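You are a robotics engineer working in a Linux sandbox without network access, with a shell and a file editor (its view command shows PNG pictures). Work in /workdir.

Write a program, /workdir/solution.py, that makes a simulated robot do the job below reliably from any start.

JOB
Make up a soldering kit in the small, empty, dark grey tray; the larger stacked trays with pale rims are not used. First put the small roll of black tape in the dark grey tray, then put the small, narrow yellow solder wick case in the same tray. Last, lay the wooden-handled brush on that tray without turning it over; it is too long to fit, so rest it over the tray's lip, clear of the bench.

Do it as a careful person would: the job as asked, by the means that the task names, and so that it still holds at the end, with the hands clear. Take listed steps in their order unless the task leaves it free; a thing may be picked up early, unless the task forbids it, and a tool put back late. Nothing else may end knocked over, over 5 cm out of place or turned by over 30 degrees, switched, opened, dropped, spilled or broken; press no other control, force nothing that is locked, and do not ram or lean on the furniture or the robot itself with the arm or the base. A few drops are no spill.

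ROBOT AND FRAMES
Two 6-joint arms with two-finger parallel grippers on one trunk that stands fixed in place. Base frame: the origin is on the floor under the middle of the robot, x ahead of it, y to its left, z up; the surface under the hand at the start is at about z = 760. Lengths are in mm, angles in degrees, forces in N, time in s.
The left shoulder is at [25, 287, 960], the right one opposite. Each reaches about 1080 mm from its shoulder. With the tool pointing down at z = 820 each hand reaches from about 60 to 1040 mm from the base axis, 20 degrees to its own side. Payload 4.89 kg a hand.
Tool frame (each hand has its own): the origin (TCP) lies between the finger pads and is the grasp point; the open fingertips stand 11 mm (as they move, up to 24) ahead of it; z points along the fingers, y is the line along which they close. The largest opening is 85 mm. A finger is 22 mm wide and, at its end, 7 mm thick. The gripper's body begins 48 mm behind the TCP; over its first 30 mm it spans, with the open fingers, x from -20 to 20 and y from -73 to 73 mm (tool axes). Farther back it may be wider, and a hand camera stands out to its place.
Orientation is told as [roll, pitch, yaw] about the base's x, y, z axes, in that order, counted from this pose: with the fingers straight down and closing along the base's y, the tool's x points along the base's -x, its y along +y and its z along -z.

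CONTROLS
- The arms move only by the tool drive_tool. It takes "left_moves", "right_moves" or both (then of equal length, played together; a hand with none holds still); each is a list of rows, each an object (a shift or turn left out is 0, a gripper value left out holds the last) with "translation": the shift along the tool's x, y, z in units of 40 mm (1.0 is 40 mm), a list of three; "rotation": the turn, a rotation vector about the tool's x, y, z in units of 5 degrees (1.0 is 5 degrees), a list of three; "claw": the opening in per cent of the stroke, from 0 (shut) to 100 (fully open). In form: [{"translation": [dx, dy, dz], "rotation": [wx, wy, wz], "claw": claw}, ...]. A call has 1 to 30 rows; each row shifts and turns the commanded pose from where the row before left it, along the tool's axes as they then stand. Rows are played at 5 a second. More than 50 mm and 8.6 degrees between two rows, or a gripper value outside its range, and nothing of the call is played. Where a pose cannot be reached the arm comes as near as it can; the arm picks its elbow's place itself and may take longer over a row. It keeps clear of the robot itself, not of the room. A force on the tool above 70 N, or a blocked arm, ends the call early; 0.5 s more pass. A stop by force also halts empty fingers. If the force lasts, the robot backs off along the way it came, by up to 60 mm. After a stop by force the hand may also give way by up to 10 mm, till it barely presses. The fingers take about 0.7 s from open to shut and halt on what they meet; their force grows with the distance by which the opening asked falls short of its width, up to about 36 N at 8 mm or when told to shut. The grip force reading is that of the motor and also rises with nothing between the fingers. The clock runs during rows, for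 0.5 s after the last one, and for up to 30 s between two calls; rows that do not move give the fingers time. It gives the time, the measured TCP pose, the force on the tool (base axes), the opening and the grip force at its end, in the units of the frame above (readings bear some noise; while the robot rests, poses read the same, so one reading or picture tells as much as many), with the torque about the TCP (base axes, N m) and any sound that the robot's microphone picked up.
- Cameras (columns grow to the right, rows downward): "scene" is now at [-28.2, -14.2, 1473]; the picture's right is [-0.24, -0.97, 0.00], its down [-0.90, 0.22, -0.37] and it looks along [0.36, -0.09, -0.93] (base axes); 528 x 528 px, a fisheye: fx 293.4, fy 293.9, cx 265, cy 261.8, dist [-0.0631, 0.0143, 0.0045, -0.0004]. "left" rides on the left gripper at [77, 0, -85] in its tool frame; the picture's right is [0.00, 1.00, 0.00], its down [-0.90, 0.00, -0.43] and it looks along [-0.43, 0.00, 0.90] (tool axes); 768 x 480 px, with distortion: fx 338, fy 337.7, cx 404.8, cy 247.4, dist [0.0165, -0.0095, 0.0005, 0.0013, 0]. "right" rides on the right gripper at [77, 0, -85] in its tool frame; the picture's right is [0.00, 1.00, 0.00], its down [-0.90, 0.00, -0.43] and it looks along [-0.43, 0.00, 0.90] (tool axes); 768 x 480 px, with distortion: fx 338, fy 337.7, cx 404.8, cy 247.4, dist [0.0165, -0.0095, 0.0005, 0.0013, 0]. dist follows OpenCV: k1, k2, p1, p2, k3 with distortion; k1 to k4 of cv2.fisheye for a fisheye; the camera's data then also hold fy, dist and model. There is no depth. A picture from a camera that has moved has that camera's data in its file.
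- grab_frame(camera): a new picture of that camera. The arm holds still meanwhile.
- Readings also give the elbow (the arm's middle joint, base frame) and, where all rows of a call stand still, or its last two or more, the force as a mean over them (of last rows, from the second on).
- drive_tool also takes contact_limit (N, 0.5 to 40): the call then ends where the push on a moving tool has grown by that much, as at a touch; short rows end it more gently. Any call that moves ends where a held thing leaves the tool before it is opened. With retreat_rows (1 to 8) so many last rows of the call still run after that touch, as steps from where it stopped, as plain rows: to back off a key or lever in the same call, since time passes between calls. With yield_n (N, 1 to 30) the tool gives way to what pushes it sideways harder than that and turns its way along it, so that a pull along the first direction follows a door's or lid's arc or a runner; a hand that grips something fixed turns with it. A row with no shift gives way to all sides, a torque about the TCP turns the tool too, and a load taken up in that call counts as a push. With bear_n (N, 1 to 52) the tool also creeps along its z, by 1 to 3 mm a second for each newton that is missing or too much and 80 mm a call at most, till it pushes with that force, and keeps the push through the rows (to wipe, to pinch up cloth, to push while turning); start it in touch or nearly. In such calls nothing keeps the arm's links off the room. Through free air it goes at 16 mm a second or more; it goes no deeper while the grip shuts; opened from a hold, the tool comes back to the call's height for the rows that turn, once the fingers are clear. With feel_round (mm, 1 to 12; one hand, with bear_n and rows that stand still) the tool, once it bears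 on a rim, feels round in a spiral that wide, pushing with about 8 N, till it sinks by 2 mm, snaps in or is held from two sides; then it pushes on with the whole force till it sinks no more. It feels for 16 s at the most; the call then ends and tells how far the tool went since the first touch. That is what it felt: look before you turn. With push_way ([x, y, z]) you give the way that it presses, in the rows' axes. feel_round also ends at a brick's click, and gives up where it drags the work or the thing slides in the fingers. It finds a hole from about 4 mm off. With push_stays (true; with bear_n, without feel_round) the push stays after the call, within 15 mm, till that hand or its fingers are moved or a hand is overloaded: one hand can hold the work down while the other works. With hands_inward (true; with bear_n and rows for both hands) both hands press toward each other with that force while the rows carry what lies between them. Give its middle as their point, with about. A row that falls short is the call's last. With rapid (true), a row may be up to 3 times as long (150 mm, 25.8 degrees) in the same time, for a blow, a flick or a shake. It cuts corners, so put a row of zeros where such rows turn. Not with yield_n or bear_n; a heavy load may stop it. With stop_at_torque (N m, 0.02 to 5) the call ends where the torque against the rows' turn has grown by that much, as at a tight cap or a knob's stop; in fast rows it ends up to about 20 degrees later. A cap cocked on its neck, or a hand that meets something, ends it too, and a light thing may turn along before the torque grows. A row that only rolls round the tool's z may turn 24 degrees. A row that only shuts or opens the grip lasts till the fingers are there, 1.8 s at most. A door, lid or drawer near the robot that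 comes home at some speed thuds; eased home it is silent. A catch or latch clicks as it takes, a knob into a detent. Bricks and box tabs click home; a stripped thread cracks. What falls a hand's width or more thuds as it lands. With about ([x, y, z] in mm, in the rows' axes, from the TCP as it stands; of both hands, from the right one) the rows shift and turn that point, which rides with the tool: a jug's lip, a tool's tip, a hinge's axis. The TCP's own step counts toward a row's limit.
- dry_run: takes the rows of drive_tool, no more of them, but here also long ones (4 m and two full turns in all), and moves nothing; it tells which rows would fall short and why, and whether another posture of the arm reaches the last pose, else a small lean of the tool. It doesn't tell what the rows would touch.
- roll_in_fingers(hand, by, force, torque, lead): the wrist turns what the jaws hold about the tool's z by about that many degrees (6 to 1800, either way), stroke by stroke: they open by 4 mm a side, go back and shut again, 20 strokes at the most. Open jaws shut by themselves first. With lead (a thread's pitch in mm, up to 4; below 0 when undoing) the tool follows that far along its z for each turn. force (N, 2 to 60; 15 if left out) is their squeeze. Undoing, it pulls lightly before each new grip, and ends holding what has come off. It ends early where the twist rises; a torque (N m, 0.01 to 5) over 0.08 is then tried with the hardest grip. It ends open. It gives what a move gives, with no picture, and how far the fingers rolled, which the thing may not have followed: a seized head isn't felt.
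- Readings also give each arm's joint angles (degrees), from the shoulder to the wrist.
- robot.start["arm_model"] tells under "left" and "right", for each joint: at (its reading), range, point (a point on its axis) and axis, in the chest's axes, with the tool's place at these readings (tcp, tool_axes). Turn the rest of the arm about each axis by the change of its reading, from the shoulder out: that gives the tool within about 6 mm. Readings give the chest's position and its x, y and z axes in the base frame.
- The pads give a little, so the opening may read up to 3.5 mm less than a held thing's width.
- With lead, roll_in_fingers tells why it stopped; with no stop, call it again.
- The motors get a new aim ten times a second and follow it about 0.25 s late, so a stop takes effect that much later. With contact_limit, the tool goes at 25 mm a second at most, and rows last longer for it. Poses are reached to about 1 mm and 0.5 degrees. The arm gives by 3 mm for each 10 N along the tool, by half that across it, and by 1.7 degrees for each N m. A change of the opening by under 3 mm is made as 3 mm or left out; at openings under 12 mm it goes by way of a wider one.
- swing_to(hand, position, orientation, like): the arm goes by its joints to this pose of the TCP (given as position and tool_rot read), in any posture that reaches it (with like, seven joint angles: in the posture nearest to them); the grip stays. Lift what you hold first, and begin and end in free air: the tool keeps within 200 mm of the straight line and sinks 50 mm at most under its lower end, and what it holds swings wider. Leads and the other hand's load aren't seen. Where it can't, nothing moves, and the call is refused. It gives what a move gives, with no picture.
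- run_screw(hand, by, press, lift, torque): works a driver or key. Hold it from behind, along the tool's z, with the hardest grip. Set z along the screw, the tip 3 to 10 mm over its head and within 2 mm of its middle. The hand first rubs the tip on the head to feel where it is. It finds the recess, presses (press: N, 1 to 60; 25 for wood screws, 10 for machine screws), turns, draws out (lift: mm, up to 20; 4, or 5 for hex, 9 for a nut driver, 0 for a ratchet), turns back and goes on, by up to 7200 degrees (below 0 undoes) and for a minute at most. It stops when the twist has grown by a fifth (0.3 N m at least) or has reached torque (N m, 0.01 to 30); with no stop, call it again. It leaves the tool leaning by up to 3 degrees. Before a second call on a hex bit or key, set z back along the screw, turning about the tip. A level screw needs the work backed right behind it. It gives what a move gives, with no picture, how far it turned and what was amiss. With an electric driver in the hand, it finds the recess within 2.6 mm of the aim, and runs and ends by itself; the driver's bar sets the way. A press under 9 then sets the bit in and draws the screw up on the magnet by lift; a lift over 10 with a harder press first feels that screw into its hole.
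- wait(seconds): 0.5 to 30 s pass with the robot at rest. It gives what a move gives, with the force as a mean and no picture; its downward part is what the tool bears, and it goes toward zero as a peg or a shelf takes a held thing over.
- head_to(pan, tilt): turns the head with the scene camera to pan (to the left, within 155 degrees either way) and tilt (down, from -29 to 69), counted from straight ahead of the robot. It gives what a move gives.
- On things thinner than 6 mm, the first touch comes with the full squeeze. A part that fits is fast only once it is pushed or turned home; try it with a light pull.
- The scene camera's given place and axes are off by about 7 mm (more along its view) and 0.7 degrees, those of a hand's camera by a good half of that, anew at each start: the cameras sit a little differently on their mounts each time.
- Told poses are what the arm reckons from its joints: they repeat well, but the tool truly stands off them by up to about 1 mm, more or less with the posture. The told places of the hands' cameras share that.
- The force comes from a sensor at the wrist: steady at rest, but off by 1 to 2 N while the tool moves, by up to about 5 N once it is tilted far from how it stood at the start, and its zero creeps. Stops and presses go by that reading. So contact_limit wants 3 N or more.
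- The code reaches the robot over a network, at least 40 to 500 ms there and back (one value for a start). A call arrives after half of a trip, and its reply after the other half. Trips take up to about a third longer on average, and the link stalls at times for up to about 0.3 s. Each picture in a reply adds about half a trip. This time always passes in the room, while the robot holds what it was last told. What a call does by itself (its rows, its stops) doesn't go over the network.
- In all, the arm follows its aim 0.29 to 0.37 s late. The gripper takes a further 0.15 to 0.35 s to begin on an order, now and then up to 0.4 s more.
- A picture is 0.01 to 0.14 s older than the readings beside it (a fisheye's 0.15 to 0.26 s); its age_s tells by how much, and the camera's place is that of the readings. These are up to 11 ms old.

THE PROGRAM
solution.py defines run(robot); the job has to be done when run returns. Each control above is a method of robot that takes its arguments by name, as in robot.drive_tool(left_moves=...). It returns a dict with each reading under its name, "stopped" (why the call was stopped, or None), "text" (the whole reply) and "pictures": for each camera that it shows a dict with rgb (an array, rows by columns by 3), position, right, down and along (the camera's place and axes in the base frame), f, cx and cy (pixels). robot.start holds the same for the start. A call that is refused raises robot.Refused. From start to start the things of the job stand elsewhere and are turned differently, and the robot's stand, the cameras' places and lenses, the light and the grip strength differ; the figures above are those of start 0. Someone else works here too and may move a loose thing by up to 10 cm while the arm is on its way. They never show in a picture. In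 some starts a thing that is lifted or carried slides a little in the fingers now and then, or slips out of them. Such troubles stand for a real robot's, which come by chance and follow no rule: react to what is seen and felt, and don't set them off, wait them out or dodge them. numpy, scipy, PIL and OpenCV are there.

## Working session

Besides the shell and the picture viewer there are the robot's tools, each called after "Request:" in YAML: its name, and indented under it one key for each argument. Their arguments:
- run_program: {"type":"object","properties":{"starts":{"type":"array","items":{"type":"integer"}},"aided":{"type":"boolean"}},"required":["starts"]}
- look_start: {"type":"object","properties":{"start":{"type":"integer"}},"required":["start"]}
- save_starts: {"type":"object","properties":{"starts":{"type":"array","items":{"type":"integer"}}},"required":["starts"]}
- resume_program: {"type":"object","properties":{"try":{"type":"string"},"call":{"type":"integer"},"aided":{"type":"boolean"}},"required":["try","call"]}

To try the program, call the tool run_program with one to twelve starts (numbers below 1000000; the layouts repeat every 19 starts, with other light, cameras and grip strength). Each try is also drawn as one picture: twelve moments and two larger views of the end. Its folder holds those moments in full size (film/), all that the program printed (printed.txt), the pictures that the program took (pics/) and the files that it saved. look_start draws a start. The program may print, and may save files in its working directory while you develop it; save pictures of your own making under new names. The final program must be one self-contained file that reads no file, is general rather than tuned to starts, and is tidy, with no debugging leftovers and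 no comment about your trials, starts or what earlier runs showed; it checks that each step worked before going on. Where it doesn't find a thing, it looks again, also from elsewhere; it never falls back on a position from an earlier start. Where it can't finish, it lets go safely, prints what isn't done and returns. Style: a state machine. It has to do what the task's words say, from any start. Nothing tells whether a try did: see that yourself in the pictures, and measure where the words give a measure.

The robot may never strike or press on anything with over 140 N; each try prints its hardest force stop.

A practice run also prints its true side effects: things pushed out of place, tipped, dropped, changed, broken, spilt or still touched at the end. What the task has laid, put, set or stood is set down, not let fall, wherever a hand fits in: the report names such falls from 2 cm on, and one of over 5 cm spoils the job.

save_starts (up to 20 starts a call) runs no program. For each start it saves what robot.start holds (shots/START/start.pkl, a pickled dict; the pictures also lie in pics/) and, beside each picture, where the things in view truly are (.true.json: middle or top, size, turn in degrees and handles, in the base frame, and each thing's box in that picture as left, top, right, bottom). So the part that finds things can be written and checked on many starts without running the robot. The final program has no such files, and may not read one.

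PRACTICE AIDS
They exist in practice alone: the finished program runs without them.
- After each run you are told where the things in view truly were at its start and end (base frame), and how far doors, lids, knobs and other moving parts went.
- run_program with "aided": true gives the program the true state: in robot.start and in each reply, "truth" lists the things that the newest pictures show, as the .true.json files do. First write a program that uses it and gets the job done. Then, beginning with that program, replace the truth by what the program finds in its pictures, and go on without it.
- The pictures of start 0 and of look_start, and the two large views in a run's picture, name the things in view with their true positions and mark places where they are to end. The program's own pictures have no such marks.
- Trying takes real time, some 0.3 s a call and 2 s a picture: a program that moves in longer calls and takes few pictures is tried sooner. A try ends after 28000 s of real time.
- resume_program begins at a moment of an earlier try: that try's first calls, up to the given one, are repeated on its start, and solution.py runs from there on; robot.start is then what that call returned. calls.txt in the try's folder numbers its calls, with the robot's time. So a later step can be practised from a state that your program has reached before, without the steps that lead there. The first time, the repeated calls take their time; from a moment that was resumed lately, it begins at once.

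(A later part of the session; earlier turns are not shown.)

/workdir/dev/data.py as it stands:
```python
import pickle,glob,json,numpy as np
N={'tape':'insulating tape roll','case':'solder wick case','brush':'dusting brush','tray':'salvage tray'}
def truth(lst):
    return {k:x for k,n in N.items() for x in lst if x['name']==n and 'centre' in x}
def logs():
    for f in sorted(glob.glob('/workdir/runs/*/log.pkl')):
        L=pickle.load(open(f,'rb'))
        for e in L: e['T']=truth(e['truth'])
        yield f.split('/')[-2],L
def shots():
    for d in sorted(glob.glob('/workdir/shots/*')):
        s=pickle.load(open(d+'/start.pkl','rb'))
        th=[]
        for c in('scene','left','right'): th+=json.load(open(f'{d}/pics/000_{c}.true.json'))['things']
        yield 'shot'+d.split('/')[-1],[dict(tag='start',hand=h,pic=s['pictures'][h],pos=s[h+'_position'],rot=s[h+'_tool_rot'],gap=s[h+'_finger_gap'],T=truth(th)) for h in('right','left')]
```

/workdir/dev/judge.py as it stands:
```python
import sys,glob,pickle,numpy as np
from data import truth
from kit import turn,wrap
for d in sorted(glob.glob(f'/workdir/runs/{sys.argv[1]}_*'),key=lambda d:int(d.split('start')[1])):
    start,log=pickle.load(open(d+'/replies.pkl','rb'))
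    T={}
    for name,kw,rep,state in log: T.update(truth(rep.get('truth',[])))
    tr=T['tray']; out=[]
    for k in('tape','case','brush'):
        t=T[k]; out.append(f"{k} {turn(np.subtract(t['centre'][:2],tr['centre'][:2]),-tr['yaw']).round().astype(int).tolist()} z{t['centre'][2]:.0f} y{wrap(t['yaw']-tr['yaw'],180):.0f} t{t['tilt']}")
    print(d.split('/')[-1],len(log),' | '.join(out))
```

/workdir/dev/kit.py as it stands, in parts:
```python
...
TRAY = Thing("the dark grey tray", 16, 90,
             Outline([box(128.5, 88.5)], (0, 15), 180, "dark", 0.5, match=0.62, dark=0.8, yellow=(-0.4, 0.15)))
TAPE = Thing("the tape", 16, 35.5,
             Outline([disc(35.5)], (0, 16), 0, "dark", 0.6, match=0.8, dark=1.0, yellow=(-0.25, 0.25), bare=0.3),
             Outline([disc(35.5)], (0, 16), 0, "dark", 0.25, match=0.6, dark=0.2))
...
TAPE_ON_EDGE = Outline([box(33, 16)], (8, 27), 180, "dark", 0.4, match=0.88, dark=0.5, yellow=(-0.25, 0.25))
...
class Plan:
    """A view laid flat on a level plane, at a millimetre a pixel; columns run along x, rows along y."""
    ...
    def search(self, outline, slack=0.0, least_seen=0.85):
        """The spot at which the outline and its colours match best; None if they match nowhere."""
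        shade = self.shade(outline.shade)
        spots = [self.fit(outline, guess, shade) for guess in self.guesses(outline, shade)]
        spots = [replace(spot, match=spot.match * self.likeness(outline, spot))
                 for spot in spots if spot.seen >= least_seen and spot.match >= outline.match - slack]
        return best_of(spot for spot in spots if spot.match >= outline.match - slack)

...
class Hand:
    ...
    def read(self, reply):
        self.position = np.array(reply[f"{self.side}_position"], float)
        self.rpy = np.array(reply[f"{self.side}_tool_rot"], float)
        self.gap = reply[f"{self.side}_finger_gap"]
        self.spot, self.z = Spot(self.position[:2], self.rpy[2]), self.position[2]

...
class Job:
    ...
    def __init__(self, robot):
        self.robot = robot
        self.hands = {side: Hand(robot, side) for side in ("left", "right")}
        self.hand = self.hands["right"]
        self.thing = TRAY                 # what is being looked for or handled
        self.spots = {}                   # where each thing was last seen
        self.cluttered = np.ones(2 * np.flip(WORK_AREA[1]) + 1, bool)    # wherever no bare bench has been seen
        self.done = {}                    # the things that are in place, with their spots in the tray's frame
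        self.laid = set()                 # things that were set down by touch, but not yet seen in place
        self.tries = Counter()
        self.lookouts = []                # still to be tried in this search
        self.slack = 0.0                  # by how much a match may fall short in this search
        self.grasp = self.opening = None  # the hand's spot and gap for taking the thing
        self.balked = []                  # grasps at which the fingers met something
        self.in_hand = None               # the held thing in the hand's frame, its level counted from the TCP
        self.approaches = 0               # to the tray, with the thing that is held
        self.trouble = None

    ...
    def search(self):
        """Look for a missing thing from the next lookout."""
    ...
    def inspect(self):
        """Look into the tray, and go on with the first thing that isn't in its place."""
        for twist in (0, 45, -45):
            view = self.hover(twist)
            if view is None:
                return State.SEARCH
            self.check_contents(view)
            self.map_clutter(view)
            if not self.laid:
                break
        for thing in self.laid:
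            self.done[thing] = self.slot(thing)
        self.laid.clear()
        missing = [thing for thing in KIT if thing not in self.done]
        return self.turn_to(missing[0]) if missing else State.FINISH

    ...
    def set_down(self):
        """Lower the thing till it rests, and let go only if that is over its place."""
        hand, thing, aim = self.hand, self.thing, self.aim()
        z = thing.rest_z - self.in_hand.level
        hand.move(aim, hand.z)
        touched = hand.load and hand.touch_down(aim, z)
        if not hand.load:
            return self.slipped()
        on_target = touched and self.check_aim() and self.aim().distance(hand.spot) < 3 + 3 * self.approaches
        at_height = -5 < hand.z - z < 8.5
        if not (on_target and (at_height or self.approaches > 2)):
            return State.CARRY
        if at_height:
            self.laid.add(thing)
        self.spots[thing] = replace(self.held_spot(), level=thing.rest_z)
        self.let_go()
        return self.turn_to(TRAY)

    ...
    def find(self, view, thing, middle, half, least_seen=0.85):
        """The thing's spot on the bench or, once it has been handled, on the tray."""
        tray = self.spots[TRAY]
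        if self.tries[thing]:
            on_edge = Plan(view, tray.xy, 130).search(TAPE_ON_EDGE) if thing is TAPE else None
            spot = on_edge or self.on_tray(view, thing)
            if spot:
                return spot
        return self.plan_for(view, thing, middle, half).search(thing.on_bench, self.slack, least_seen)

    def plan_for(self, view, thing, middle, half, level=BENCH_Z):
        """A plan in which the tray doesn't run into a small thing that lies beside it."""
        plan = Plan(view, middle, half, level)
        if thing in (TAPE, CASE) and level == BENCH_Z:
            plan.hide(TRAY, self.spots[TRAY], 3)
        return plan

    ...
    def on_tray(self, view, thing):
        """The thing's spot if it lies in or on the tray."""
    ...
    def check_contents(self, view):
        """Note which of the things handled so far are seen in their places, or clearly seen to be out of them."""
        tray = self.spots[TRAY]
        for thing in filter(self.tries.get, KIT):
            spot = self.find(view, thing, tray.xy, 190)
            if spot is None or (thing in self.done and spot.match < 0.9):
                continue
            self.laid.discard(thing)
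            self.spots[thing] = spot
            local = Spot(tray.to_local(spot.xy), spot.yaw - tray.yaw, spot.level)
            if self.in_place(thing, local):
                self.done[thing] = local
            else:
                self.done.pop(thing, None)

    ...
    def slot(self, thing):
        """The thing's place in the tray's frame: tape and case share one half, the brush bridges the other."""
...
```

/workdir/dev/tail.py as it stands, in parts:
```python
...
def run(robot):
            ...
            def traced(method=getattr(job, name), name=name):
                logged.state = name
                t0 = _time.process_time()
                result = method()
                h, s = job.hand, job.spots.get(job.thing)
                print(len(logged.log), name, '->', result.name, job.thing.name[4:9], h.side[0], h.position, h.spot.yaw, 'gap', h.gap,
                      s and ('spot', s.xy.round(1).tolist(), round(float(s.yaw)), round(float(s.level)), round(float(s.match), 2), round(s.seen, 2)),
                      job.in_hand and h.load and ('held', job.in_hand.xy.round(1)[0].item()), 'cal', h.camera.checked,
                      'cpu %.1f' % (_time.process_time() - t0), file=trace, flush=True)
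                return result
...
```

```bash
cd /workdir/dev && sed -i 's/match, 2), round(s.seen, 2))/match, 2), round(float(s.seen), 2))/; s/round(float(s.match), 2), round(s.seen, 2))/round(float(s.match), 2), round(float(s.seen), 2))/' tail.py && sed -i 's/l=re.sub(r"\\.\\d\\b","",l)/l=re.sub(r"(?<=\\d\\d)\\.\\d?\\b","",l)/' tr.py && python judge.py 008; python tr.py 008_start65 50 100; for s in 59 61; do python tr.py 008_start$s 30 45; done;  for s in 66 68; do python tr.py 008_start$s 53 68; done
```

```text
008_start57 75 tape [-25, -20] z772 y-49 t0 | case [25, -15] z768 y0 t0 | brush [-1, 19] z781 y0 t1
008_start58 75 tape [-25, -19] z772 y-43 t0 | case [30, -16] z768 y0 t0 | brush [-4, 21] z781 y0 t1
008_start59 84 tape [-26, -18] z772 y19 t0 | case [26, -16] z768 y0 t0 | brush [1, 19] z781 y-1 t1
008_start60 74 tape [26, 19] z772 y71 t0 | case [-26, 15] z768 y-1 t0 | brush [1, -21] z781 y-1 t1
008_start61 84 tape [25, 23] z772 y-90 t0 | case [-29, 16] z768 y-1 t0 | brush [1, -20] z781 y0 t1
008_start62 75 tape [-25, -19] z772 y5 t0 | case [31, -16] z768 y0 t0 | brush [-2, 19] z781 y0 t1
008_start63 74 tape [-25, -19] z772 y8 t0 | case [27, -17] z768 y-1 t0 | brush [2, 19] z781 y0 t1
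008_start64 76 tape [25, 18] z772 y-77 t0 | case [-29, 15] z768 y0 t0 | brush [1, -20] z781 y0 t1
008_start65 100 tape [26, 18] z772 y49 t0 | case [-28, 17] z768 y0 t0 | brush [0, -19] z781 y0 t1
008_start66 85 tape [25, 20] z772 y20 t0 | case [-25, 17] z768 y-1 t0 | brush [-1, -17] z781 y0 t1
008_start67 74 tape [-25, -18] z772 y-59 t0 | case [29, -16] z768 y-1 t0 | brush [1, 20] z781 y0 t1
008_start68 83 tape [24, 19] z772 y43 t0 | case [-27, 16] z768 y0 t0 | brush [-1, -19] z781 y0 t1
51 inspect -> LOCATE brush r [416 -79 939] -11 gap 85 ([517, 275], 49, 760, 0.99, np.float64(1.0)) || case [405, -111, 768] y-79 t0 L[-28, 17]
54 locate -> REACH brush l [517 275 939] 48 gap 85 ([518, 274], 49, 760, 0.99, np.float64(1.0)) || 
61 reach -> GRIP brush l [518 274. 784] 48 gap 37 ([519, 274], 49, 760, 1.0, np.float64(1.0)) || 
63 grip -> CARRY brush l [518 274 821] 48 gap 18 ([519, 274], 49, 760, 1.0, np.float64(1.0)) ('held', 0.1) || 
66 carry -> LOCATE brush l [500 198 939] 21 gap 36 ([500, 198], 21, 760, 0.0, 0.0) || STOP z821 F[0, 0, 0]
70 locate -> REACH brush l [511 244 939] 37 gap 85 ([511, 243], 37, 760, 0.99, np.float64(1.0)) || brush [511, 244, 766] y38 t0 L[300, -155]
75 reach -> LOCATE brush l [510 244. 940] 37 gap 36 ([511, 243], 37, 760, 0.99, np.float64(1.0)) || brush [539, 305, 766] y44 t0 L[354, -194]
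79 locate -> REACH brush l [539. 304 940] 44 gap 85 ([538, 304], 44, 760, 0.99, np.float64(1.0)) || 
86 reach -> GRIP brush l [538 304 785] 44 gap 36 ([538, 304], 44, 760, 1.0, np.float64(1.0)) || 
88 grip -> CARRY brush l [537 304 821. ] 44 gap 18 ([538, 304], 44, 760, 1.0, np.float64(1.0)) ('held', 0.4) || 
90 carry -> SET_DOWN brush l [433 -74 821] -79 gap 18 ([538, 304], 44, 760, 1.0, np.float64(1.0)) ('held', -0.1) || brush [433, -76, 802] y-80 t0 L[1, -17]
97 set_down -> INSPECT dark l [435 -74 940] -79 gap 26 ([416, -78], 101, 760, 0.96, np.float64(0.41)) || STOP z800 F[0, 0, 1] ; brush [435, -76, 781] y-79 t1 L[0, -19]
99 inspect -> FINISH dark l [416 -78 939] -10 gap 85 ([415, -79], 101, 760, 0.8, np.float64(1.0)) || 
100 finish -> END dark l [ 282 480 1099] -0.4 gap 85 ([415, -79], 101, 760, 0.8, np.float64(1.0)) || 
31 locate -> REACH solde r [ 513 -248 940. ] 19 gap 85 ([512, -250], 20, 760, 1.0, np.float64(1.0)) || 
36 reach -> LOCATE solde r [ 512 -251. 940. ] 19 gap 29 ([512, -250], 20, 760, 1.0, np.float64(1.0)) || case [584, -234, 764] y19 t0 L[-132, 219]
40 locate -> REACH solde r [ 582 -232 940] 19 gap 84 ([582, -233], 20, 760, 1.0, np.float64(1.0)) || 
31 locate -> REACH solde r [ 429 -332 940] 13 gap 85 ([429, -333], 13, 760, 1.0, np.float64(1.0)) || 
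36 reach -> LOCATE solde r [ 429 -333. 940] 13 gap 29 ([429, -333], 13, 760, 1.0, np.float64(1.0)) || case [505, -311, 764] y-165 t0 L[-192, 256]
40 locate -> REACH solde r [ 505 -311 940. ] 13 gap 84 ([504, -311], 13, 760, 1.0, np.float64(1.0)) || 
54 locate -> REACH brush l [496 295 939] 97 gap 85 ([498, 298], 98, 760, 0.99, np.float64(1.0)) || 
59 reach -> LOCATE brush l [496 298 940] 97 gap 37 ([498, 298], 98, 760, 0.99, np.float64(1.0)) || brush [544, 260, 766] y89 t0 L[-16, 212]
63 locate -> REACH brush l [545 259 940] 88 gap 85 ([545, 260], 89, 760, 0.99, np.float64(1.0)) || 
53 locate -> REACH brush r [395 113 940. ] 83 gap 85 ([397, 113], 264, 760, 0.97, np.float64(1.0)) || 
58 reach -> LOCATE brush r [397 113 940] 83 gap 36 ([397, 113], 264, 760, 0.97, np.float64(1.0)) || brush [464, 72, 766] y-81 t0 L[137, 203]
62 locate -> REACH brush r [464 72 939] -80 gap 85 ([462, 72], 279, 760, 0.99, np.float64(1.0)) || 
```

View /workdir/runs/008_start65/film.png

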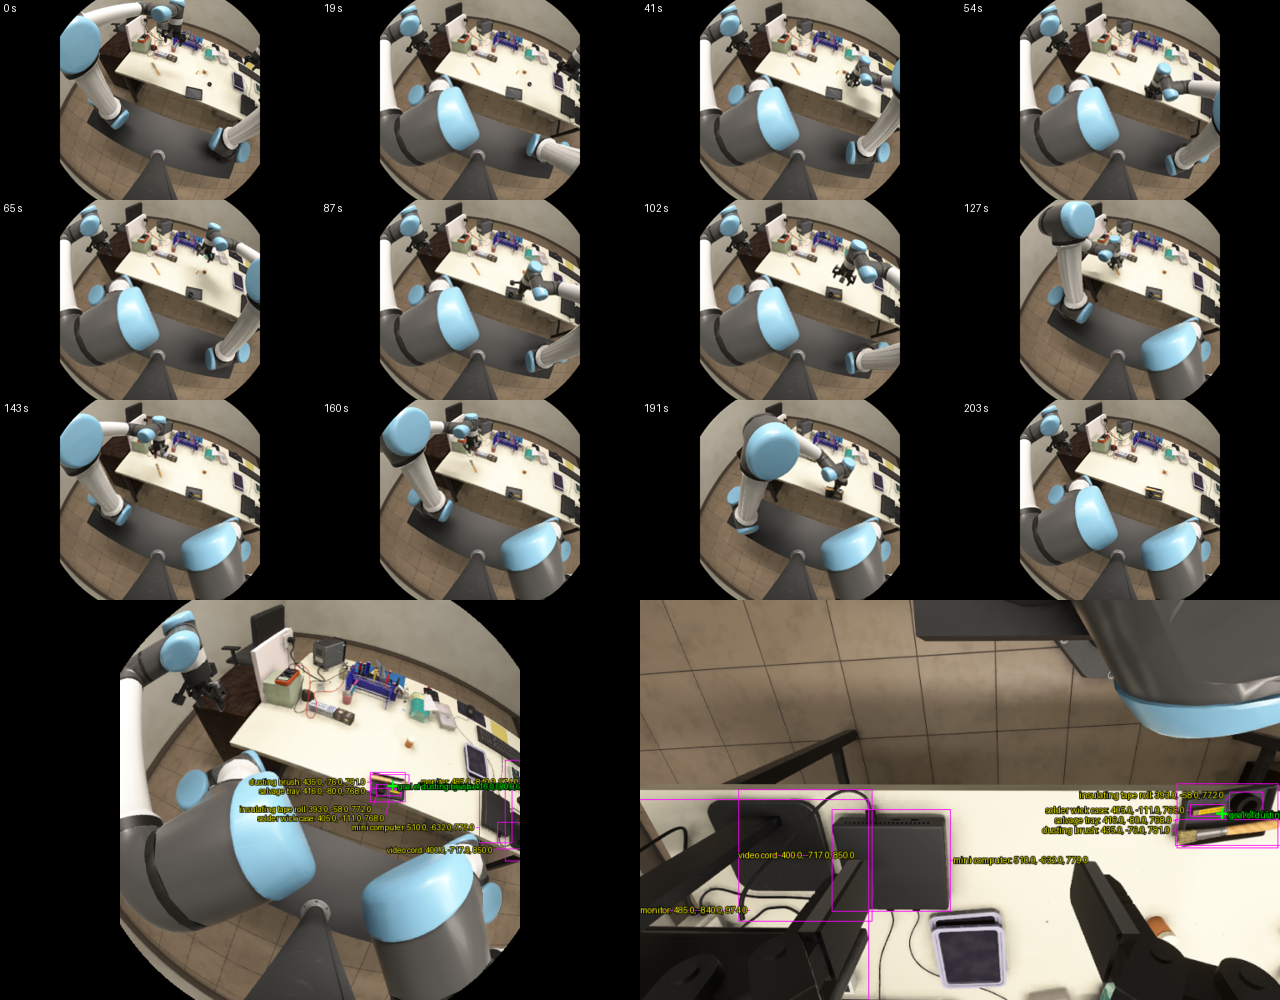

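```bash
cd /workdir/dev && python - <<'E'
s=open('kit.py').read()
def rep(a,b,n=1):
    global s
    assert s.count(a)==n,(a,s.count(a))
    s=s.replace(a,b)
rep("self.laid = set()                 # things that were set down by touch, but not yet seen in place",
    "self.laid = {}                    # likewise, things that were set down by touch but not yet seen there")
rep('''        for thing in self.laid:
            self.done[thing] = self.slot(thing)
''','''        self.done.update(self.laid)
''')
rep("self.laid.add(thing)","self.laid[thing] = self.slot(thing)")
rep("self.laid.discard(thing)","self.laid.pop(thing, None)")
rep('''        tray = self.spots[TRAY]
        if self.tries[thing]:
            on_edge = Plan(view, tray.xy, 130).search(TAPE_ON_EDGE) if thing is TAPE else None
            spot = on_edge or self.on_tray(view, thing)
            if spot:
                return spot
        return self.plan_for(view, thing, middle, half).search(thing.on_bench, self.slack, least_seen)
''','''        spot = None
        if self.tries[thing]:
            if thing is TAPE and thing not in self.done:
                spot = Plan(view, self.spots[TRAY].xy, 130).search(TAPE_ON_EDGE)
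            spot = spot or self.on_tray(view, thing)
        return spot or self.plan_for(view, thing, middle, half).search(thing.on_bench, self.slack, least_seen)
''')
open('kit.py','w').write(s)
E
awk 'length>120{print FILENAME": "FNR}' kit.py; python -m pyflakes kit.py 2>&1 | head; cat kit.py tail.py > ../solution.py; python -c "import kit"
```

```text
python3.13: No module named pyflakes
```

Request:
run_program:
  starts: [69,70,71,72,73,74,75,77,78,79,80,81]
  aided: true

```text
start 69: the program ran to its end; ended at 205 s after 84 calls; force stops 0; side effects: none; picture: runs/009_start69/film.png
truly, at the start (base frame, mm): insulating tape roll middle [507.0, -356.0, 768.0], turned -140.0 degrees; salvage tray top [585.0, -127.0, 764.0], turned 168.0 degrees; solder wick case middle [495.0, -268.0, 764.0], turned 88.0 degrees; dusting brush middle [506.0, 164.0, 766.0], turned 38.0 degrees; salvage tray middle [585.0, -127.0, 768.0], turned 168.0 degrees; rosin lid middle [713.0, -122.0, 803.0], turned 90.0 degrees; flux carton middle [726.0, 185.0, 782.0], turned 82.0 degrees; rosin pot middle [713.0, -122.0, 779.0], turned 90.0 degrees; mini computer middle [560.0, -632.0, 779.0], turned 90.0 degrees; coin buzzer middle [728.0, -137.0, 762.0], turned 90.0 degrees; gel pen middle [857.0, 201.0, 815.0], turned 84.0 degrees; foam-lined tray middle [780.0, -498.0, 766.0], turned 97.0 degrees; ballpoint pen middle [869.0, 207.0, 827.0], turned 89.0 degrees; video cord middle [450.0, -717.0, 850.0]; foam-lined tray middle [803.0, -496.0, 778.0], turned 94.0 degrees; pen cup middle [851.0, 214.0, 790.0], turned 90.0 degrees
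truly, at the end (base frame, mm): insulating tape roll middle [556.0, -140.0, 772.0], turned 153.0 degrees; salvage tray top [585.0, -127.0, 764.0], turned 168.0 degrees; solder wick case middle [609.0, -148.0, 768.0], turned 168.0 degrees; dusting brush middle [588.0, -108.0, 781.0], turned -12.0 degrees; salvage tray middle [585.0, -127.0, 768.0], turned 168.0 degrees; video cord middle [450.0, -717.0, 850.0]
truly, parts that move: multimeter dial turns from 0 (shut) to 180 (open) degrees: 0 at the start, 0 to 0 on the way, 0 at the end
the brush is not seen where it was; looking again
the tape: in place
the solder wick case: in place
the brush: in place

start 70: the program ran to its end; ended at 189 s after 84 calls; force stops 0; side effects: none; picture: runs/009_start70/film.png
truly, at the start (base frame, mm): insulating tape roll middle [445.0, -289.0, 768.0], turned 54.0 degrees; salvage tray top [474.0, -8.0, 764.0], turned -39.0 degrees; solder wick case middle [467.0, -420.0, 764.0], turned -5.0 degrees; dusting brush middle [409.0, 251.0, 766.0], turned -68.0 degrees; salvage tray middle [474.0, -8.0, 768.0], turned -39.0 degrees; flux carton middle [676.0, 185.0, 782.0], turned 82.0 degrees; glue carton middle [685.0, 293.0, 781.0], turned 85.0 degrees; gel pen middle [807.0, 201.0, 815.0], turned 84.0 degrees; ballpoint pen middle [819.0, 207.0, 827.0], turned 89.0 degrees; pen cup middle [801.0, 214.0, 790.0], turned 90.0 degrees; rosin lid middle [663.0, -122.0, 803.0], turned 90.0 degrees; foam-lined tray middle [753.0, -496.0, 778.0], turned 94.0 degrees; rosin pot middle [663.0, -122.0, 779.0], turned 90.0 degrees; foam-lined tray middle [730.0, -498.0, 766.0], turned 97.0 degrees; red test lead middle [834.0, 316.0, 821.0]; coin buzzer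 middle [678.0, -137.0, 762.0], turned 90.0 degrees
truly, at the end (base frame, mm): insulating tape roll middle [444.0, -7.0, 772.0], turned 138.0 degrees; salvage tray top [474.0, -8.0, 764.0], turned -39.0 degrees; solder wick case middle [487.0, -38.0, 768.0], turned -39.0 degrees; dusting brush middle [483.0, 10.0, 781.0], turned 141.0 degrees; salvage tray middle [474.0, -8.0, 768.0], turned -39.0 degrees; video cord middle [400.0, -717.0, 850.0]; mini computer middle [510.0, -632.0, 779.0], turned 90.0 degrees; monitor middle [485.0, -840.0, 974.0], turned 90.0 degrees
truly, parts that move: multimeter dial turns from 0 (shut) to 180 (open) degrees: 0 at the start, 0 to 0 on the way, 0 at the end
the solder wick case is not seen where it was; looking again
the tape: in place
the solder wick case: in place
the brush: in place

start 71: the program ran to its end; ended at 170 s after 75 calls; force stops 0; side effects: none; picture: runs/009_start71/film.png
truly, at the start (base frame, mm): insulating tape roll middle [576.0, -33.0, 768.0], turned -90.0 degrees; salvage tray top [400.0, -18.0, 764.0], turned -59.0 degrees; solder wick case middle [491.0, -347.0, 764.0], turned -31.0 degrees; dusting brush middle [510.0, 238.0, 766.0], turned -132.0 degrees; salvage tray middle [400.0, -18.0, 768.0], turned -59.0 degrees; flux carton middle [626.0, 185.0, 782.0], turned 82.0 degrees; glue carton middle [635.0, 293.0, 781.0], turned 85.0 degrees; gel pen middle [757.0, 201.0, 815.0], turned 84.0 degrees; ballpoint pen middle [769.0, 207.0, 827.0], turned 89.0 degrees; pen cup middle [751.0, 214.0, 790.0], turned 90.0 degrees; rosin lid middle [613.0, -122.0, 803.0], turned 90.0 degrees; multimeter dial middle [665.0, 476.0, 926.0], turned to 0.0 degrees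 (shut 0.0, open 180.0); multimeter middle [661.0, 476.0, 908.0], turned 89.0 degrees; black test lead middle [742.0, 390.0, 832.0]; red test lead middle [784.0, 316.0, 821.0]; rosin pot middle [613.0, -122.0, 779.0], turned 90.0 degrees
truly, at the end (base frame, mm): insulating tape roll middle [371.0, -6.0, 772.0], turned -46.0 degrees; salvage tray top [400.0, -18.0, 764.0], turned -59.0 degrees; solder wick case middle [402.0, -51.0, 768.0], turned -59.0 degrees; dusting brush middle [413.0, -3.0, 781.0], turned 121.0 degrees; salvage tray middle [400.0, -18.0, 768.0], turned -59.0 degrees; video cord middle [350.0, -717.0, 850.0]; mini computer middle [460.0, -632.0, 779.0], turned 90.0 degrees; monitor middle [435.0, -840.0, 974.0], turned 90.0 degrees; multimeter middle [661.0, 476.0, 908.0], turned 89.0 degrees
truly, parts that move: multimeter dial turns from 0 (shut) to 180 (open) degrees: 0 at the start, 0 to 0 on the way, 0 at the end
the tape: in place
the solder wick case: in place
the brush: in place

start 72: the program ran to its end; ended at 210 s after 84 calls; force stops 0; side effects: none; picture: runs/009_start72/film.png
truly, at the start (base frame, mm): insulating tape roll middle [446.0, -308.0, 768.0], turned -69.0 degrees; salvage tray top [525.0, -10.0, 764.0], turned 160.0 degrees; solder wick case middle [517.0, -183.0, 764.0], turned -55.0 degrees; dusting brush middle [554.0, 416.0, 766.0], turned -174.0 degrees; salvage tray middle [525.0, -10.0, 768.0], turned 160.0 degrees; foam-lined tray middle [780.0, -448.0, 766.0], turned 97.0 degrees; foam-lined tray middle [803.0, -446.0, 778.0], turned 94.0 degrees; rosin lid middle [713.0, -72.0, 803.0], turned 90.0 degrees; rosin pot middle [713.0, -72.0, 779.0], turned 90.0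 degrees; coin buzzer middle [728.0, -87.0, 762.0], turned 90.0 degrees; mini computer middle [560.0, -582.0, 779.0], turned 90.0 degrees; flux carton middle [726.0, 235.0, 782.0], turned 82.0 degrees; glue carton middle [735.0, 343.0, 781.0], turned 85.0 degrees; mouse cord middle [941.0, -452.0, 762.0]; gasket box middle [985.0, -253.0, 773.0], turned 107.0 degrees; multimeter dial middle [765.0, 526.0, 926.0], turned to 0.0 degrees (shut 0.0, open 180.0)
truly, at the end (base frame, mm): insulating tape roll middle [495.0, -19.0, 772.0], turned 6.0 degrees; salvage tray top [525.0, -10.0, 764.0], turned 160.0 degrees; solder wick case middle [546.0, -35.0, 768.0], turned -20.0 degrees; dusting brush middle [527.0, 11.0, 781.0], turned 160.0 degrees; salvage tray middle [525.0, -10.0, 768.0], turned 160.0 degrees; video cord middle [450.0, -667.0, 850.0]; monitor middle [535.0, -790.0, 974.0], turned 90.0 degrees; mini computer middle [560.0, -582.0, 779.0], turned 90.0 degrees
truly, parts that move: multimeter dial turns from 0 (shut) to 180 (open) degrees: 0 at the start, 0 to 0 on the way, 0 at the end; parts box lid turns from 0 (shut) to 175 (open) degrees: -0 at the start, -0 to -0 on the way, -0 at the end
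the solder wick case is not seen where it was; looking again
the tape: in place
the solder wick case: in place
the brush: in place

start 73: the program ran to its end; ended at 165 s after 75 calls; force stops 0; side effects: none; picture: runs/009_start73/film.png
truly, at the start (base frame, mm): insulating tape roll middle [586.0, -379.0, 768.0], turned 160.0 degrees; salvage tray top [445.0, 111.0, 764.0], turned -155.0 degrees; solder wick case middle [410.0, -277.0, 764.0], turned 139.0 degrees; dusting brush middle [393.0, 447.0, 766.0], turned 98.0 degrees; salvage tray middle [445.0, 111.0, 768.0], turned -155.0 degrees; flux carton middle [676.0, 235.0, 782.0], turned 82.0 degrees; glue carton middle [685.0, 343.0, 781.0], turned 85.0 degrees; gel pen middle [807.0, 251.0, 815.0], turned 84.0 degrees; ballpoint pen middle [819.0, 257.0, 827.0], turned 89.0 degrees; multimeter dial middle [715.0, 525.0, 926.0], turned to 0.0 degrees (shut 0.0, open 180.0); multimeter middle [711.0, 526.0, 908.0], turned 89.0 degrees; pen cup middle [801.0, 264.0, 790.0], turned 90.0 degrees; rosin lid middle [663.0, -72.0, 803.0], turned 90.0 degrees; black test lead middle [792.0, 439.0, 832.0]; red test lead middle [834.0, 366.0, 821.0]; soldering tip cleaner middle [759.0, 450.0, 788.0], turned 72.0 degrees
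truly, at the end (base frame, mm): insulating tape roll middle [459.0, 139.0, 772.0], turned 128.0 degrees; salvage tray top [445.0, 111.0, 764.0], turned -155.0 degrees; solder wick case middle [414.0, 114.0, 768.0], turned -155.0 degrees; dusting brush middle [453.0, 94.0, 781.0], turned 24.0 degrees; salvage tray middle [445.0, 111.0, 768.0], turned -155.0 degrees; video cord middle [400.0, -667.0, 850.0]; monitor middle [485.0, -790.0, 974.0], turned 90.0 degrees; mini computer middle [510.0, -582.0, 779.0], turned 90.0 degrees
truly, parts that move: multimeter dial turns from 0 (shut) to 180 (open) degrees: 0 at the start, 0 to 0 on the way, 0 at the end; parts box lid turns from 0 (shut) to 175 (open) degrees: -0 at the start, -0 to -0 on the way, -0 at the end
the tape: in place
the solder wick case: in place
the brush: in place

start 74: the program ran to its end; ended at 178 s after 84 calls; force stops 0; side effects: none; picture: runs/009_start74/film.png
truly, at the start (base frame, mm): insulating tape roll middle [520.0, -221.0, 768.0], turned -85.0 degrees; salvage tray top [518.0, -81.0, 764.0], turned 173.0 degrees; solder wick case middle [366.0, -258.0, 764.0], turned -110.0 degrees; dusting brush middle [438.0, 165.0, 766.0], turned 28.0 degrees; salvage tray middle [518.0, -81.0, 768.0], turned 173.0 degrees; flux carton middle [626.0, 135.0, 782.0], turned 82.0 degrees; gel pen middle [757.0, 151.0, 815.0], turned 84.0 degrees; ballpoint pen middle [769.0, 157.0, 827.0], turned 89.0 degrees; pen cup middle [751.0, 164.0, 790.0], turned 90.0 degrees; glue carton middle [635.0, 243.0, 781.0], turned 85.0 degrees; red test lead middle [784.0, 266.0, 821.0]; rosin lid middle [613.0, -172.0, 803.0], turned 90.0 degrees; black test lead middle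 [742.0, 340.0, 832.0]; rosin pot middle [613.0, -172.0, 779.0], turned 90.0 degrees; six-lobe screwdriver middle [918.0, 120.0, 858.0], turned 90.0 degrees; pocket screwdriver middle [916.0, 75.0, 843.0], turned 90.0 degrees
truly, at the end (base frame, mm): insulating tape roll middle [492.0, -97.0, 772.0], turned -159.0 degrees; salvage tray top [518.0, -81.0, 764.0], turned 173.0 degrees; solder wick case middle [545.0, -100.0, 768.0], turned -7.0 degrees; dusting brush middle [519.0, -61.0, 781.0], turned -7.0 degrees; salvage tray middle [518.0, -81.0, 768.0], turned 173.0 degrees; video cord middle [350.0, -767.0, 850.0]; mini computer middle [460.0, -682.0, 779.0], turned 90.0 degrees; multimeter middle [661.0, 426.0, 908.0], turned 89.0 degrees; monitor middle [435.0, -890.0, 974.0], turned 90.0 degrees
truly, parts that move: multimeter dial turns from 0 (shut) to 180 (open) degrees: 0 at the start, 0 to 0 on the way, 0 at the end; parts box lid turns from 0 (shut) to 175 (open) degrees: -0 at the start, -0 to -0 on the way, -0 at the end
the brush is not seen where it was; looking again
the tape: in place
the solder wick case: in place
the brush: in place

start 75: the program ran to its end; ended at 175 s after 83 calls; force stops 0; side effects: none; picture: runs/009_start75/film.png
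truly, at the start (base frame, mm): insulating tape roll middle [494.0, -181.0, 768.0], turned -31.0 degrees; salvage tray top [502.0, 93.0, 764.0], turned -7.0 degrees; solder wick case middle [566.0, -358.0, 764.0], turned -82.0 degrees; dusting brush middle [404.0, -60.0, 766.0], turned -101.0 degrees; salvage tray middle [502.0, 93.0, 768.0], turned -7.0 degrees; flux carton middle [676.0, 185.0, 782.0], turned 82.0 degrees; glue carton middle [685.0, 293.0, 781.0], turned 85.0 degrees; gel pen middle [807.0, 201.0, 815.0], turned 84.0 degrees; foam-lined tray middle [753.0, -496.0, 778.0], turned 94.0 degrees; ballpoint pen middle [819.0, 207.0, 827.0], turned 89.0 degrees; foam-lined tray middle [730.0, -498.0, 766.0], turned 97.0 degrees; pen cup middle [801.0, 214.0, 790.0], turned 90.0 degrees; rosin lid middle [663.0, -122.0, 803.0], turned 90.0 degrees; rosin pot middle [663.0, -122.0, 779.0], turned 90.0 degrees; coin buzzer middle [678.0, -137.0, 762.0], turned 90.0 degrees; multimeter dial middle [715.0, 476.0, 926.0], turned to 0.0 degrees (shut 0.0, open 180.0)
truly, at the end (base frame, mm): insulating tape roll middle [476.0, 78.0, 772.0], turned 73.0 degrees; salvage tray top [502.0, 93.0, 764.0], turned -7.0 degrees; solder wick case middle [528.0, 73.0, 768.0], turned -7.0 degrees; dusting brush middle [502.0, 112.0, 781.0], turned 172.0 degrees; salvage tray middle [502.0, 93.0, 768.0], turned -7.0 degrees; video cord middle [400.0, -717.0, 850.0]; mini computer middle [510.0, -632.0, 779.0], turned 90.0 degrees; monitor middle [485.0, -840.0, 974.0], turned 90.0 degrees
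truly, parts that move: multimeter dial turns from 0 (shut) to 180 (open) degrees: 0 at the start, 0 to 0 on the way, 0 at the end; parts box lid turns from 0 (shut) to 175 (open) degrees: -0 at the start, -0 to -0 on the way, -0 at the end
the solder wick case is not seen where it was; looking again
the tape: in place
the solder wick case: in place
the brush: in place

start 77: the program ran to its end; ended at 207 s after 84 calls; force stops 0; side effects: none; picture: runs/009_start77/film.png
truly, at the start (base frame, mm): insulating tape roll middle [417.0, -286.0, 768.0], turned -167.0 degrees; salvage tray top [395.0, -18.0, 764.0], turned -6.0 degrees; solder wick case middle [374.0, -162.0, 764.0], turned 111.0 degrees; dusting brush middle [461.0, 189.0, 766.0], turned -152.0 degrees; salvage tray middle [395.0, -18.0, 768.0], turned -6.0 degrees; flux carton middle [626.0, 235.0, 782.0], turned 82.0 degrees; foam-lined tray middle [703.0, -446.0, 778.0], turned 94.0 degrees; foam-lined tray middle [680.0, -448.0, 766.0], turned 97.0 degrees; gel pen middle [757.0, 251.0, 815.0], turned 84.0 degrees; ballpoint pen middle [769.0, 257.0, 827.0], turned 89.0 degrees; glue carton middle [635.0, 343.0, 781.0], turned 85.0 degrees; pen cup middle [751.0, 264.0, 790.0], turned 90.0 degrees; red test lead middle [784.0, 366.0, 821.0]; mouse cord middle [841.0, -452.0, 762.0]; multimeter dial middle [665.0, 525.0, 926.0], turned to 0.0 degrees (shut 0.0, open 180.0); black test lead middle [742.0, 439.0, 832.0]
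truly, at the end (base frame, mm): insulating tape roll middle [368.0, -34.0, 772.0], turned 131.0 degrees; salvage tray top [395.0, -18.0, 764.0], turned -6.0 degrees; solder wick case middle [424.0, -37.0, 768.0], turned 174.0 degrees; dusting brush middle [393.0, 1.0, 781.0], turned 175.0 degrees; salvage tray middle [395.0, -18.0, 768.0], turned -6.0 degrees; video cord middle [350.0, -667.0, 850.0]; monitor middle [435.0, -790.0, 974.0], turned 90.0 degrees; mini computer middle [460.0, -582.0, 779.0], turned 90.0 degrees; multimeter dial middle [665.0, 525.0, 926.0], turned to 0.0 degrees (shut 0.0, open 180.0); multimeter middle [661.0, 526.0, 908.0], turned 89.0 degrees
truly, parts that move: multimeter dial turns from 0 (shut) to 180 (open) degrees: 0 at the start, 0 to 0 on the way, 0 at the end
the solder wick case is not seen where it was; looking again
the tape: in place
the solder wick case: in place
the brush: in place

start 78: the program ran to its end; ended at 170 s after 75 calls; force stops 0; side effects: none; picture: runs/009_start78/film.png
truly, at the start (base frame, mm): insulating tape roll middle [397.0, -403.0, 768.0], turned 64.0 degrees; salvage tray top [430.0, -30.0, 764.0], turned -174.0 degrees; solder wick case middle [514.0, -250.0, 764.0], turned 19.0 degrees; dusting brush middle [465.0, 204.0, 766.0], turned 49.0 degrees; salvage tray middle [430.0, -30.0, 768.0], turned -174.0 degrees; rosin lid middle [613.0, -72.0, 803.0], turned 90.0 degrees; foam-lined tray middle [703.0, -446.0, 778.0], turned 94.0 degrees; foam-lined tray middle [680.0, -448.0, 766.0], turned 97.0 degrees; rosin pot middle [613.0, -72.0, 779.0], turned 90.0 degrees; flux carton middle [626.0, 235.0, 782.0], turned 82.0 degrees; coin buzzer middle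 [628.0, -87.0, 762.0], turned 90.0 degrees; mini computer middle [460.0, -582.0, 779.0], turned 90.0 degrees; gel pen middle [757.0, 251.0, 815.0], turned 84.0 degrees; ballpoint pen middle [769.0, 257.0, 827.0], turned 89.0 degrees; keyboard cord middle [724.0, -639.0, 765.0]; mouse cord middle [841.0, -452.0, 762.0]
truly, at the end (base frame, mm): insulating tape roll middle [452.0, -8.0, 772.0], turned 25.0 degrees; salvage tray top [430.0, -30.0, 764.0], turned -174.0 degrees; solder wick case middle [402.0, -17.0, 768.0], turned 5.0 degrees; dusting brush middle [431.0, -48.0, 781.0], turned 5.0 degrees; salvage tray middle [430.0, -30.0, 768.0], turned -174.0 degrees; video cord middle [350.0, -667.0, 850.0]; monitor middle [435.0, -790.0, 974.0], turned 90.0 degrees; mini computer middle [460.0, -582.0, 779.0], turned 90.0 degrees; multimeter dial middle [665.0, 526.0, 926.0], turned to 0.0 degrees (shut 0.0, open 180.0); multimeter middle [661.0, 526.0, 908.0], turned 89.0 degrees
truly, parts that move: multimeter dial turns from 0 (shut) to 180 (open) degrees: 0 at the start, 0 to 0 on the way, 0 at the end; parts box lid turns from 0 (shut) to 175 (open) degrees: -0 at the start, -0 to -0 on the way, -0 at the end
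the tape: in place
the solder wick case: in place
the brush: in place

start 79: the program ran to its end; ended at 164 s after 74 calls; force stops 0; side effects: none; picture: runs/009_start79/film.png
truly, at the start (base frame, mm): insulating tape roll middle [461.0, -475.0, 768.0], turned -64.0 degrees; salvage tray top [528.0, -91.0, 764.0], turned 65.0 degrees; solder wick case middle [460.0, -315.0, 764.0], turned -114.0 degrees; dusting brush middle [458.0, 85.0, 766.0], turned 143.0 degrees; salvage tray middle [528.0, -91.0, 768.0], turned 65.0 degrees; flux carton middle [676.0, 185.0, 782.0], turned 82.0 degrees; mini computer middle [510.0, -632.0, 779.0], turned 90.0 degrees; rosin lid middle [663.0, -122.0, 803.0], turned 90.0 degrees; gel pen middle [807.0, 201.0, 815.0], turned 84.0 degrees; ballpoint pen middle [819.0, 207.0, 827.0], turned 89.0 degrees; video cord middle [400.0, -717.0, 850.0]; glue carton middle [685.0, 293.0, 781.0], turned 85.0 degrees; rosin pot middle [663.0, -122.0, 779.0], turned 90.0 degrees; pen cup middle [801.0, 214.0, 790.0], turned 90.0 degrees; coin buzzer middle [678.0, -137.0, 762.0], turned 90.0 degrees; foam-lined tray middle [730.0, -498.0, 766.0], turned 97.0 degrees
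truly, at the end (base frame, mm): insulating tape roll middle [521.0, -60.0, 772.0], turned -43.0 degrees; salvage tray top [528.0, -91.0, 764.0], turned 65.0 degrees; solder wick case middle [501.0, -109.0, 768.0], turned 65.0 degrees; dusting brush middle [543.0, -102.0, 781.0], turned -115.0 degrees; salvage tray middle [528.0, -91.0, 768.0], turned 65.0 degrees; video cord middle [400.0, -717.0, 850.0]; mini computer middle [510.0, -632.0, 779.0], turned 90.0 degrees; monitor middle [485.0, -840.0, 974.0], turned 90.0 degrees
truly, parts that move: multimeter dial turns from 0 (shut) to 180 (open) degrees: 0 at the start, 0 to 0 on the way, 0 at the end
the tape: in place
the solder wick case: in place
the brush: in place

start 80: the program ran to its end; ended at 201 s after 85 calls; force stops 0; side effects: none; picture: runs/009_start80/film.png
truly, at the start (base frame, mm): insulating tape roll middle [413.0, -426.0, 768.0], turned 150.0 degrees; salvage tray top [550.0, 6.0, 764.0], turned 135.0 degrees; solder wick case middle [430.0, -333.0, 764.0], turned -166.0 degrees; dusting brush middle [523.0, 411.0, 766.0], turned 92.0 degrees; salvage tray middle [550.0, 6.0, 768.0], turned 135.0 degrees; flux carton middle [676.0, 135.0, 782.0], turned 82.0 degrees; glue carton middle [685.0, 243.0, 781.0], turned 85.0 degrees; foam-lined tray middle [753.0, -546.0, 778.0], turned 94.0 degrees; foam-lined tray middle [730.0, -548.0, 766.0], turned 97.0 degrees; multimeter dial middle [715.0, 426.0, 926.0], turned to 0.0 degrees (shut 0.0, open 180.0); multimeter middle [711.0, 426.0, 908.0], turned 89.0 degrees; gel pen middle [807.0, 151.0, 815.0], turned 84.0 degrees; ballpoint pen middle [819.0, 157.0, 827.0], turned 89.0 degrees; pen cup middle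 [801.0, 164.0, 790.0], turned 90.0 degrees; rosin lid middle [663.0, -172.0, 803.0], turned 90.0 degrees; black test lead middle [792.0, 340.0, 832.0]
truly, at the end (base frame, mm): insulating tape roll middle [520.0, 11.0, 772.0], turned -135.0 degrees; salvage tray top [550.0, 6.0, 764.0], turned 135.0 degrees; solder wick case middle [561.0, -27.0, 768.0], turned 135.0 degrees; dusting brush middle [562.0, 21.0, 781.0], turned -45.0 degrees; salvage tray middle [550.0, 6.0, 768.0], turned 135.0 degrees; video cord middle [400.0, -767.0, 850.0]; mini computer middle [510.0, -682.0, 779.0], turned 90.0 degrees
truly, parts that move: multimeter dial turns from 0 (shut) to 180 (open) degrees: 0 at the start, 0 to 0 on the way, 0 at the end
the tape: in place
the solder wick case: in place
the brush: in place

start 81: the program ran to its end; ended at 170 s after 75 calls; force stops 0; side effects: none; picture: runs/009_start81/film.png
truly, at the start (base frame, mm): insulating tape roll middle [596.0, -296.0, 768.0], turned 68.0 degrees; salvage tray top [582.0, 10.0, 764.0], turned -44.0 degrees; solder wick case middle [663.0, -218.0, 764.0], turned 49.0 degrees; dusting brush middle [532.0, 207.0, 766.0], turned -59.0 degrees; salvage tray middle [582.0, 10.0, 768.0], turned -44.0 degrees; flux carton middle [726.0, 185.0, 782.0], turned 82.0 degrees; glue carton middle [735.0, 293.0, 781.0], turned 85.0 degrees; multimeter dial middle [765.0, 475.0, 926.0], turned to 0.0 degrees (shut 0.0, open 180.0); gel pen middle [857.0, 201.0, 815.0], turned 84.0 degrees; multimeter middle [761.0, 476.0, 908.0], turned 89.0 degrees; ballpoint pen middle [869.0, 207.0, 827.0], turned 89.0 degrees; rosin lid middle [713.0, -122.0, 803.0], turned 90.0 degrees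; pen cup middle [851.0, 214.0, 790.0], turned 90.0 degrees; mini computer middle [560.0, -632.0, 779.0], turned 90.0 degrees; rosin pot middle [713.0, -122.0, 779.0], turned 90.0 degrees; foam-lined tray middle [780.0, -498.0, 766.0], turned 97.0 degrees
truly, at the end (base frame, mm): insulating tape roll middle [551.0, 13.0, 772.0], turned 140.0 degrees; salvage tray top [582.0, 10.0, 764.0], turned -44.0 degrees; solder wick case middle [591.0, -22.0, 768.0], turned -45.0 degrees; dusting brush middle [593.0, 25.0, 781.0], turned -45.0 degrees; salvage tray middle [582.0, 10.0, 768.0], turned -44.0 degrees; video cord middle [450.0, -717.0, 850.0]; monitor middle [535.0, -840.0, 974.0], turned 90.0 degrees; mini computer middle [560.0, -632.0, 779.0], turned 90.0 degrees
truly, parts that move: multimeter dial turns from 0 (shut) to 180 (open) degrees: 0 at the start, 0 to 0 on the way, 0 at the end; parts box lid turns from 0 (shut) to 175 (open) degrees: -0 at the start, -0 to -0 on the way, -0 at the end
the tape: in place
the solder wick case: in place
the brush: in place
```

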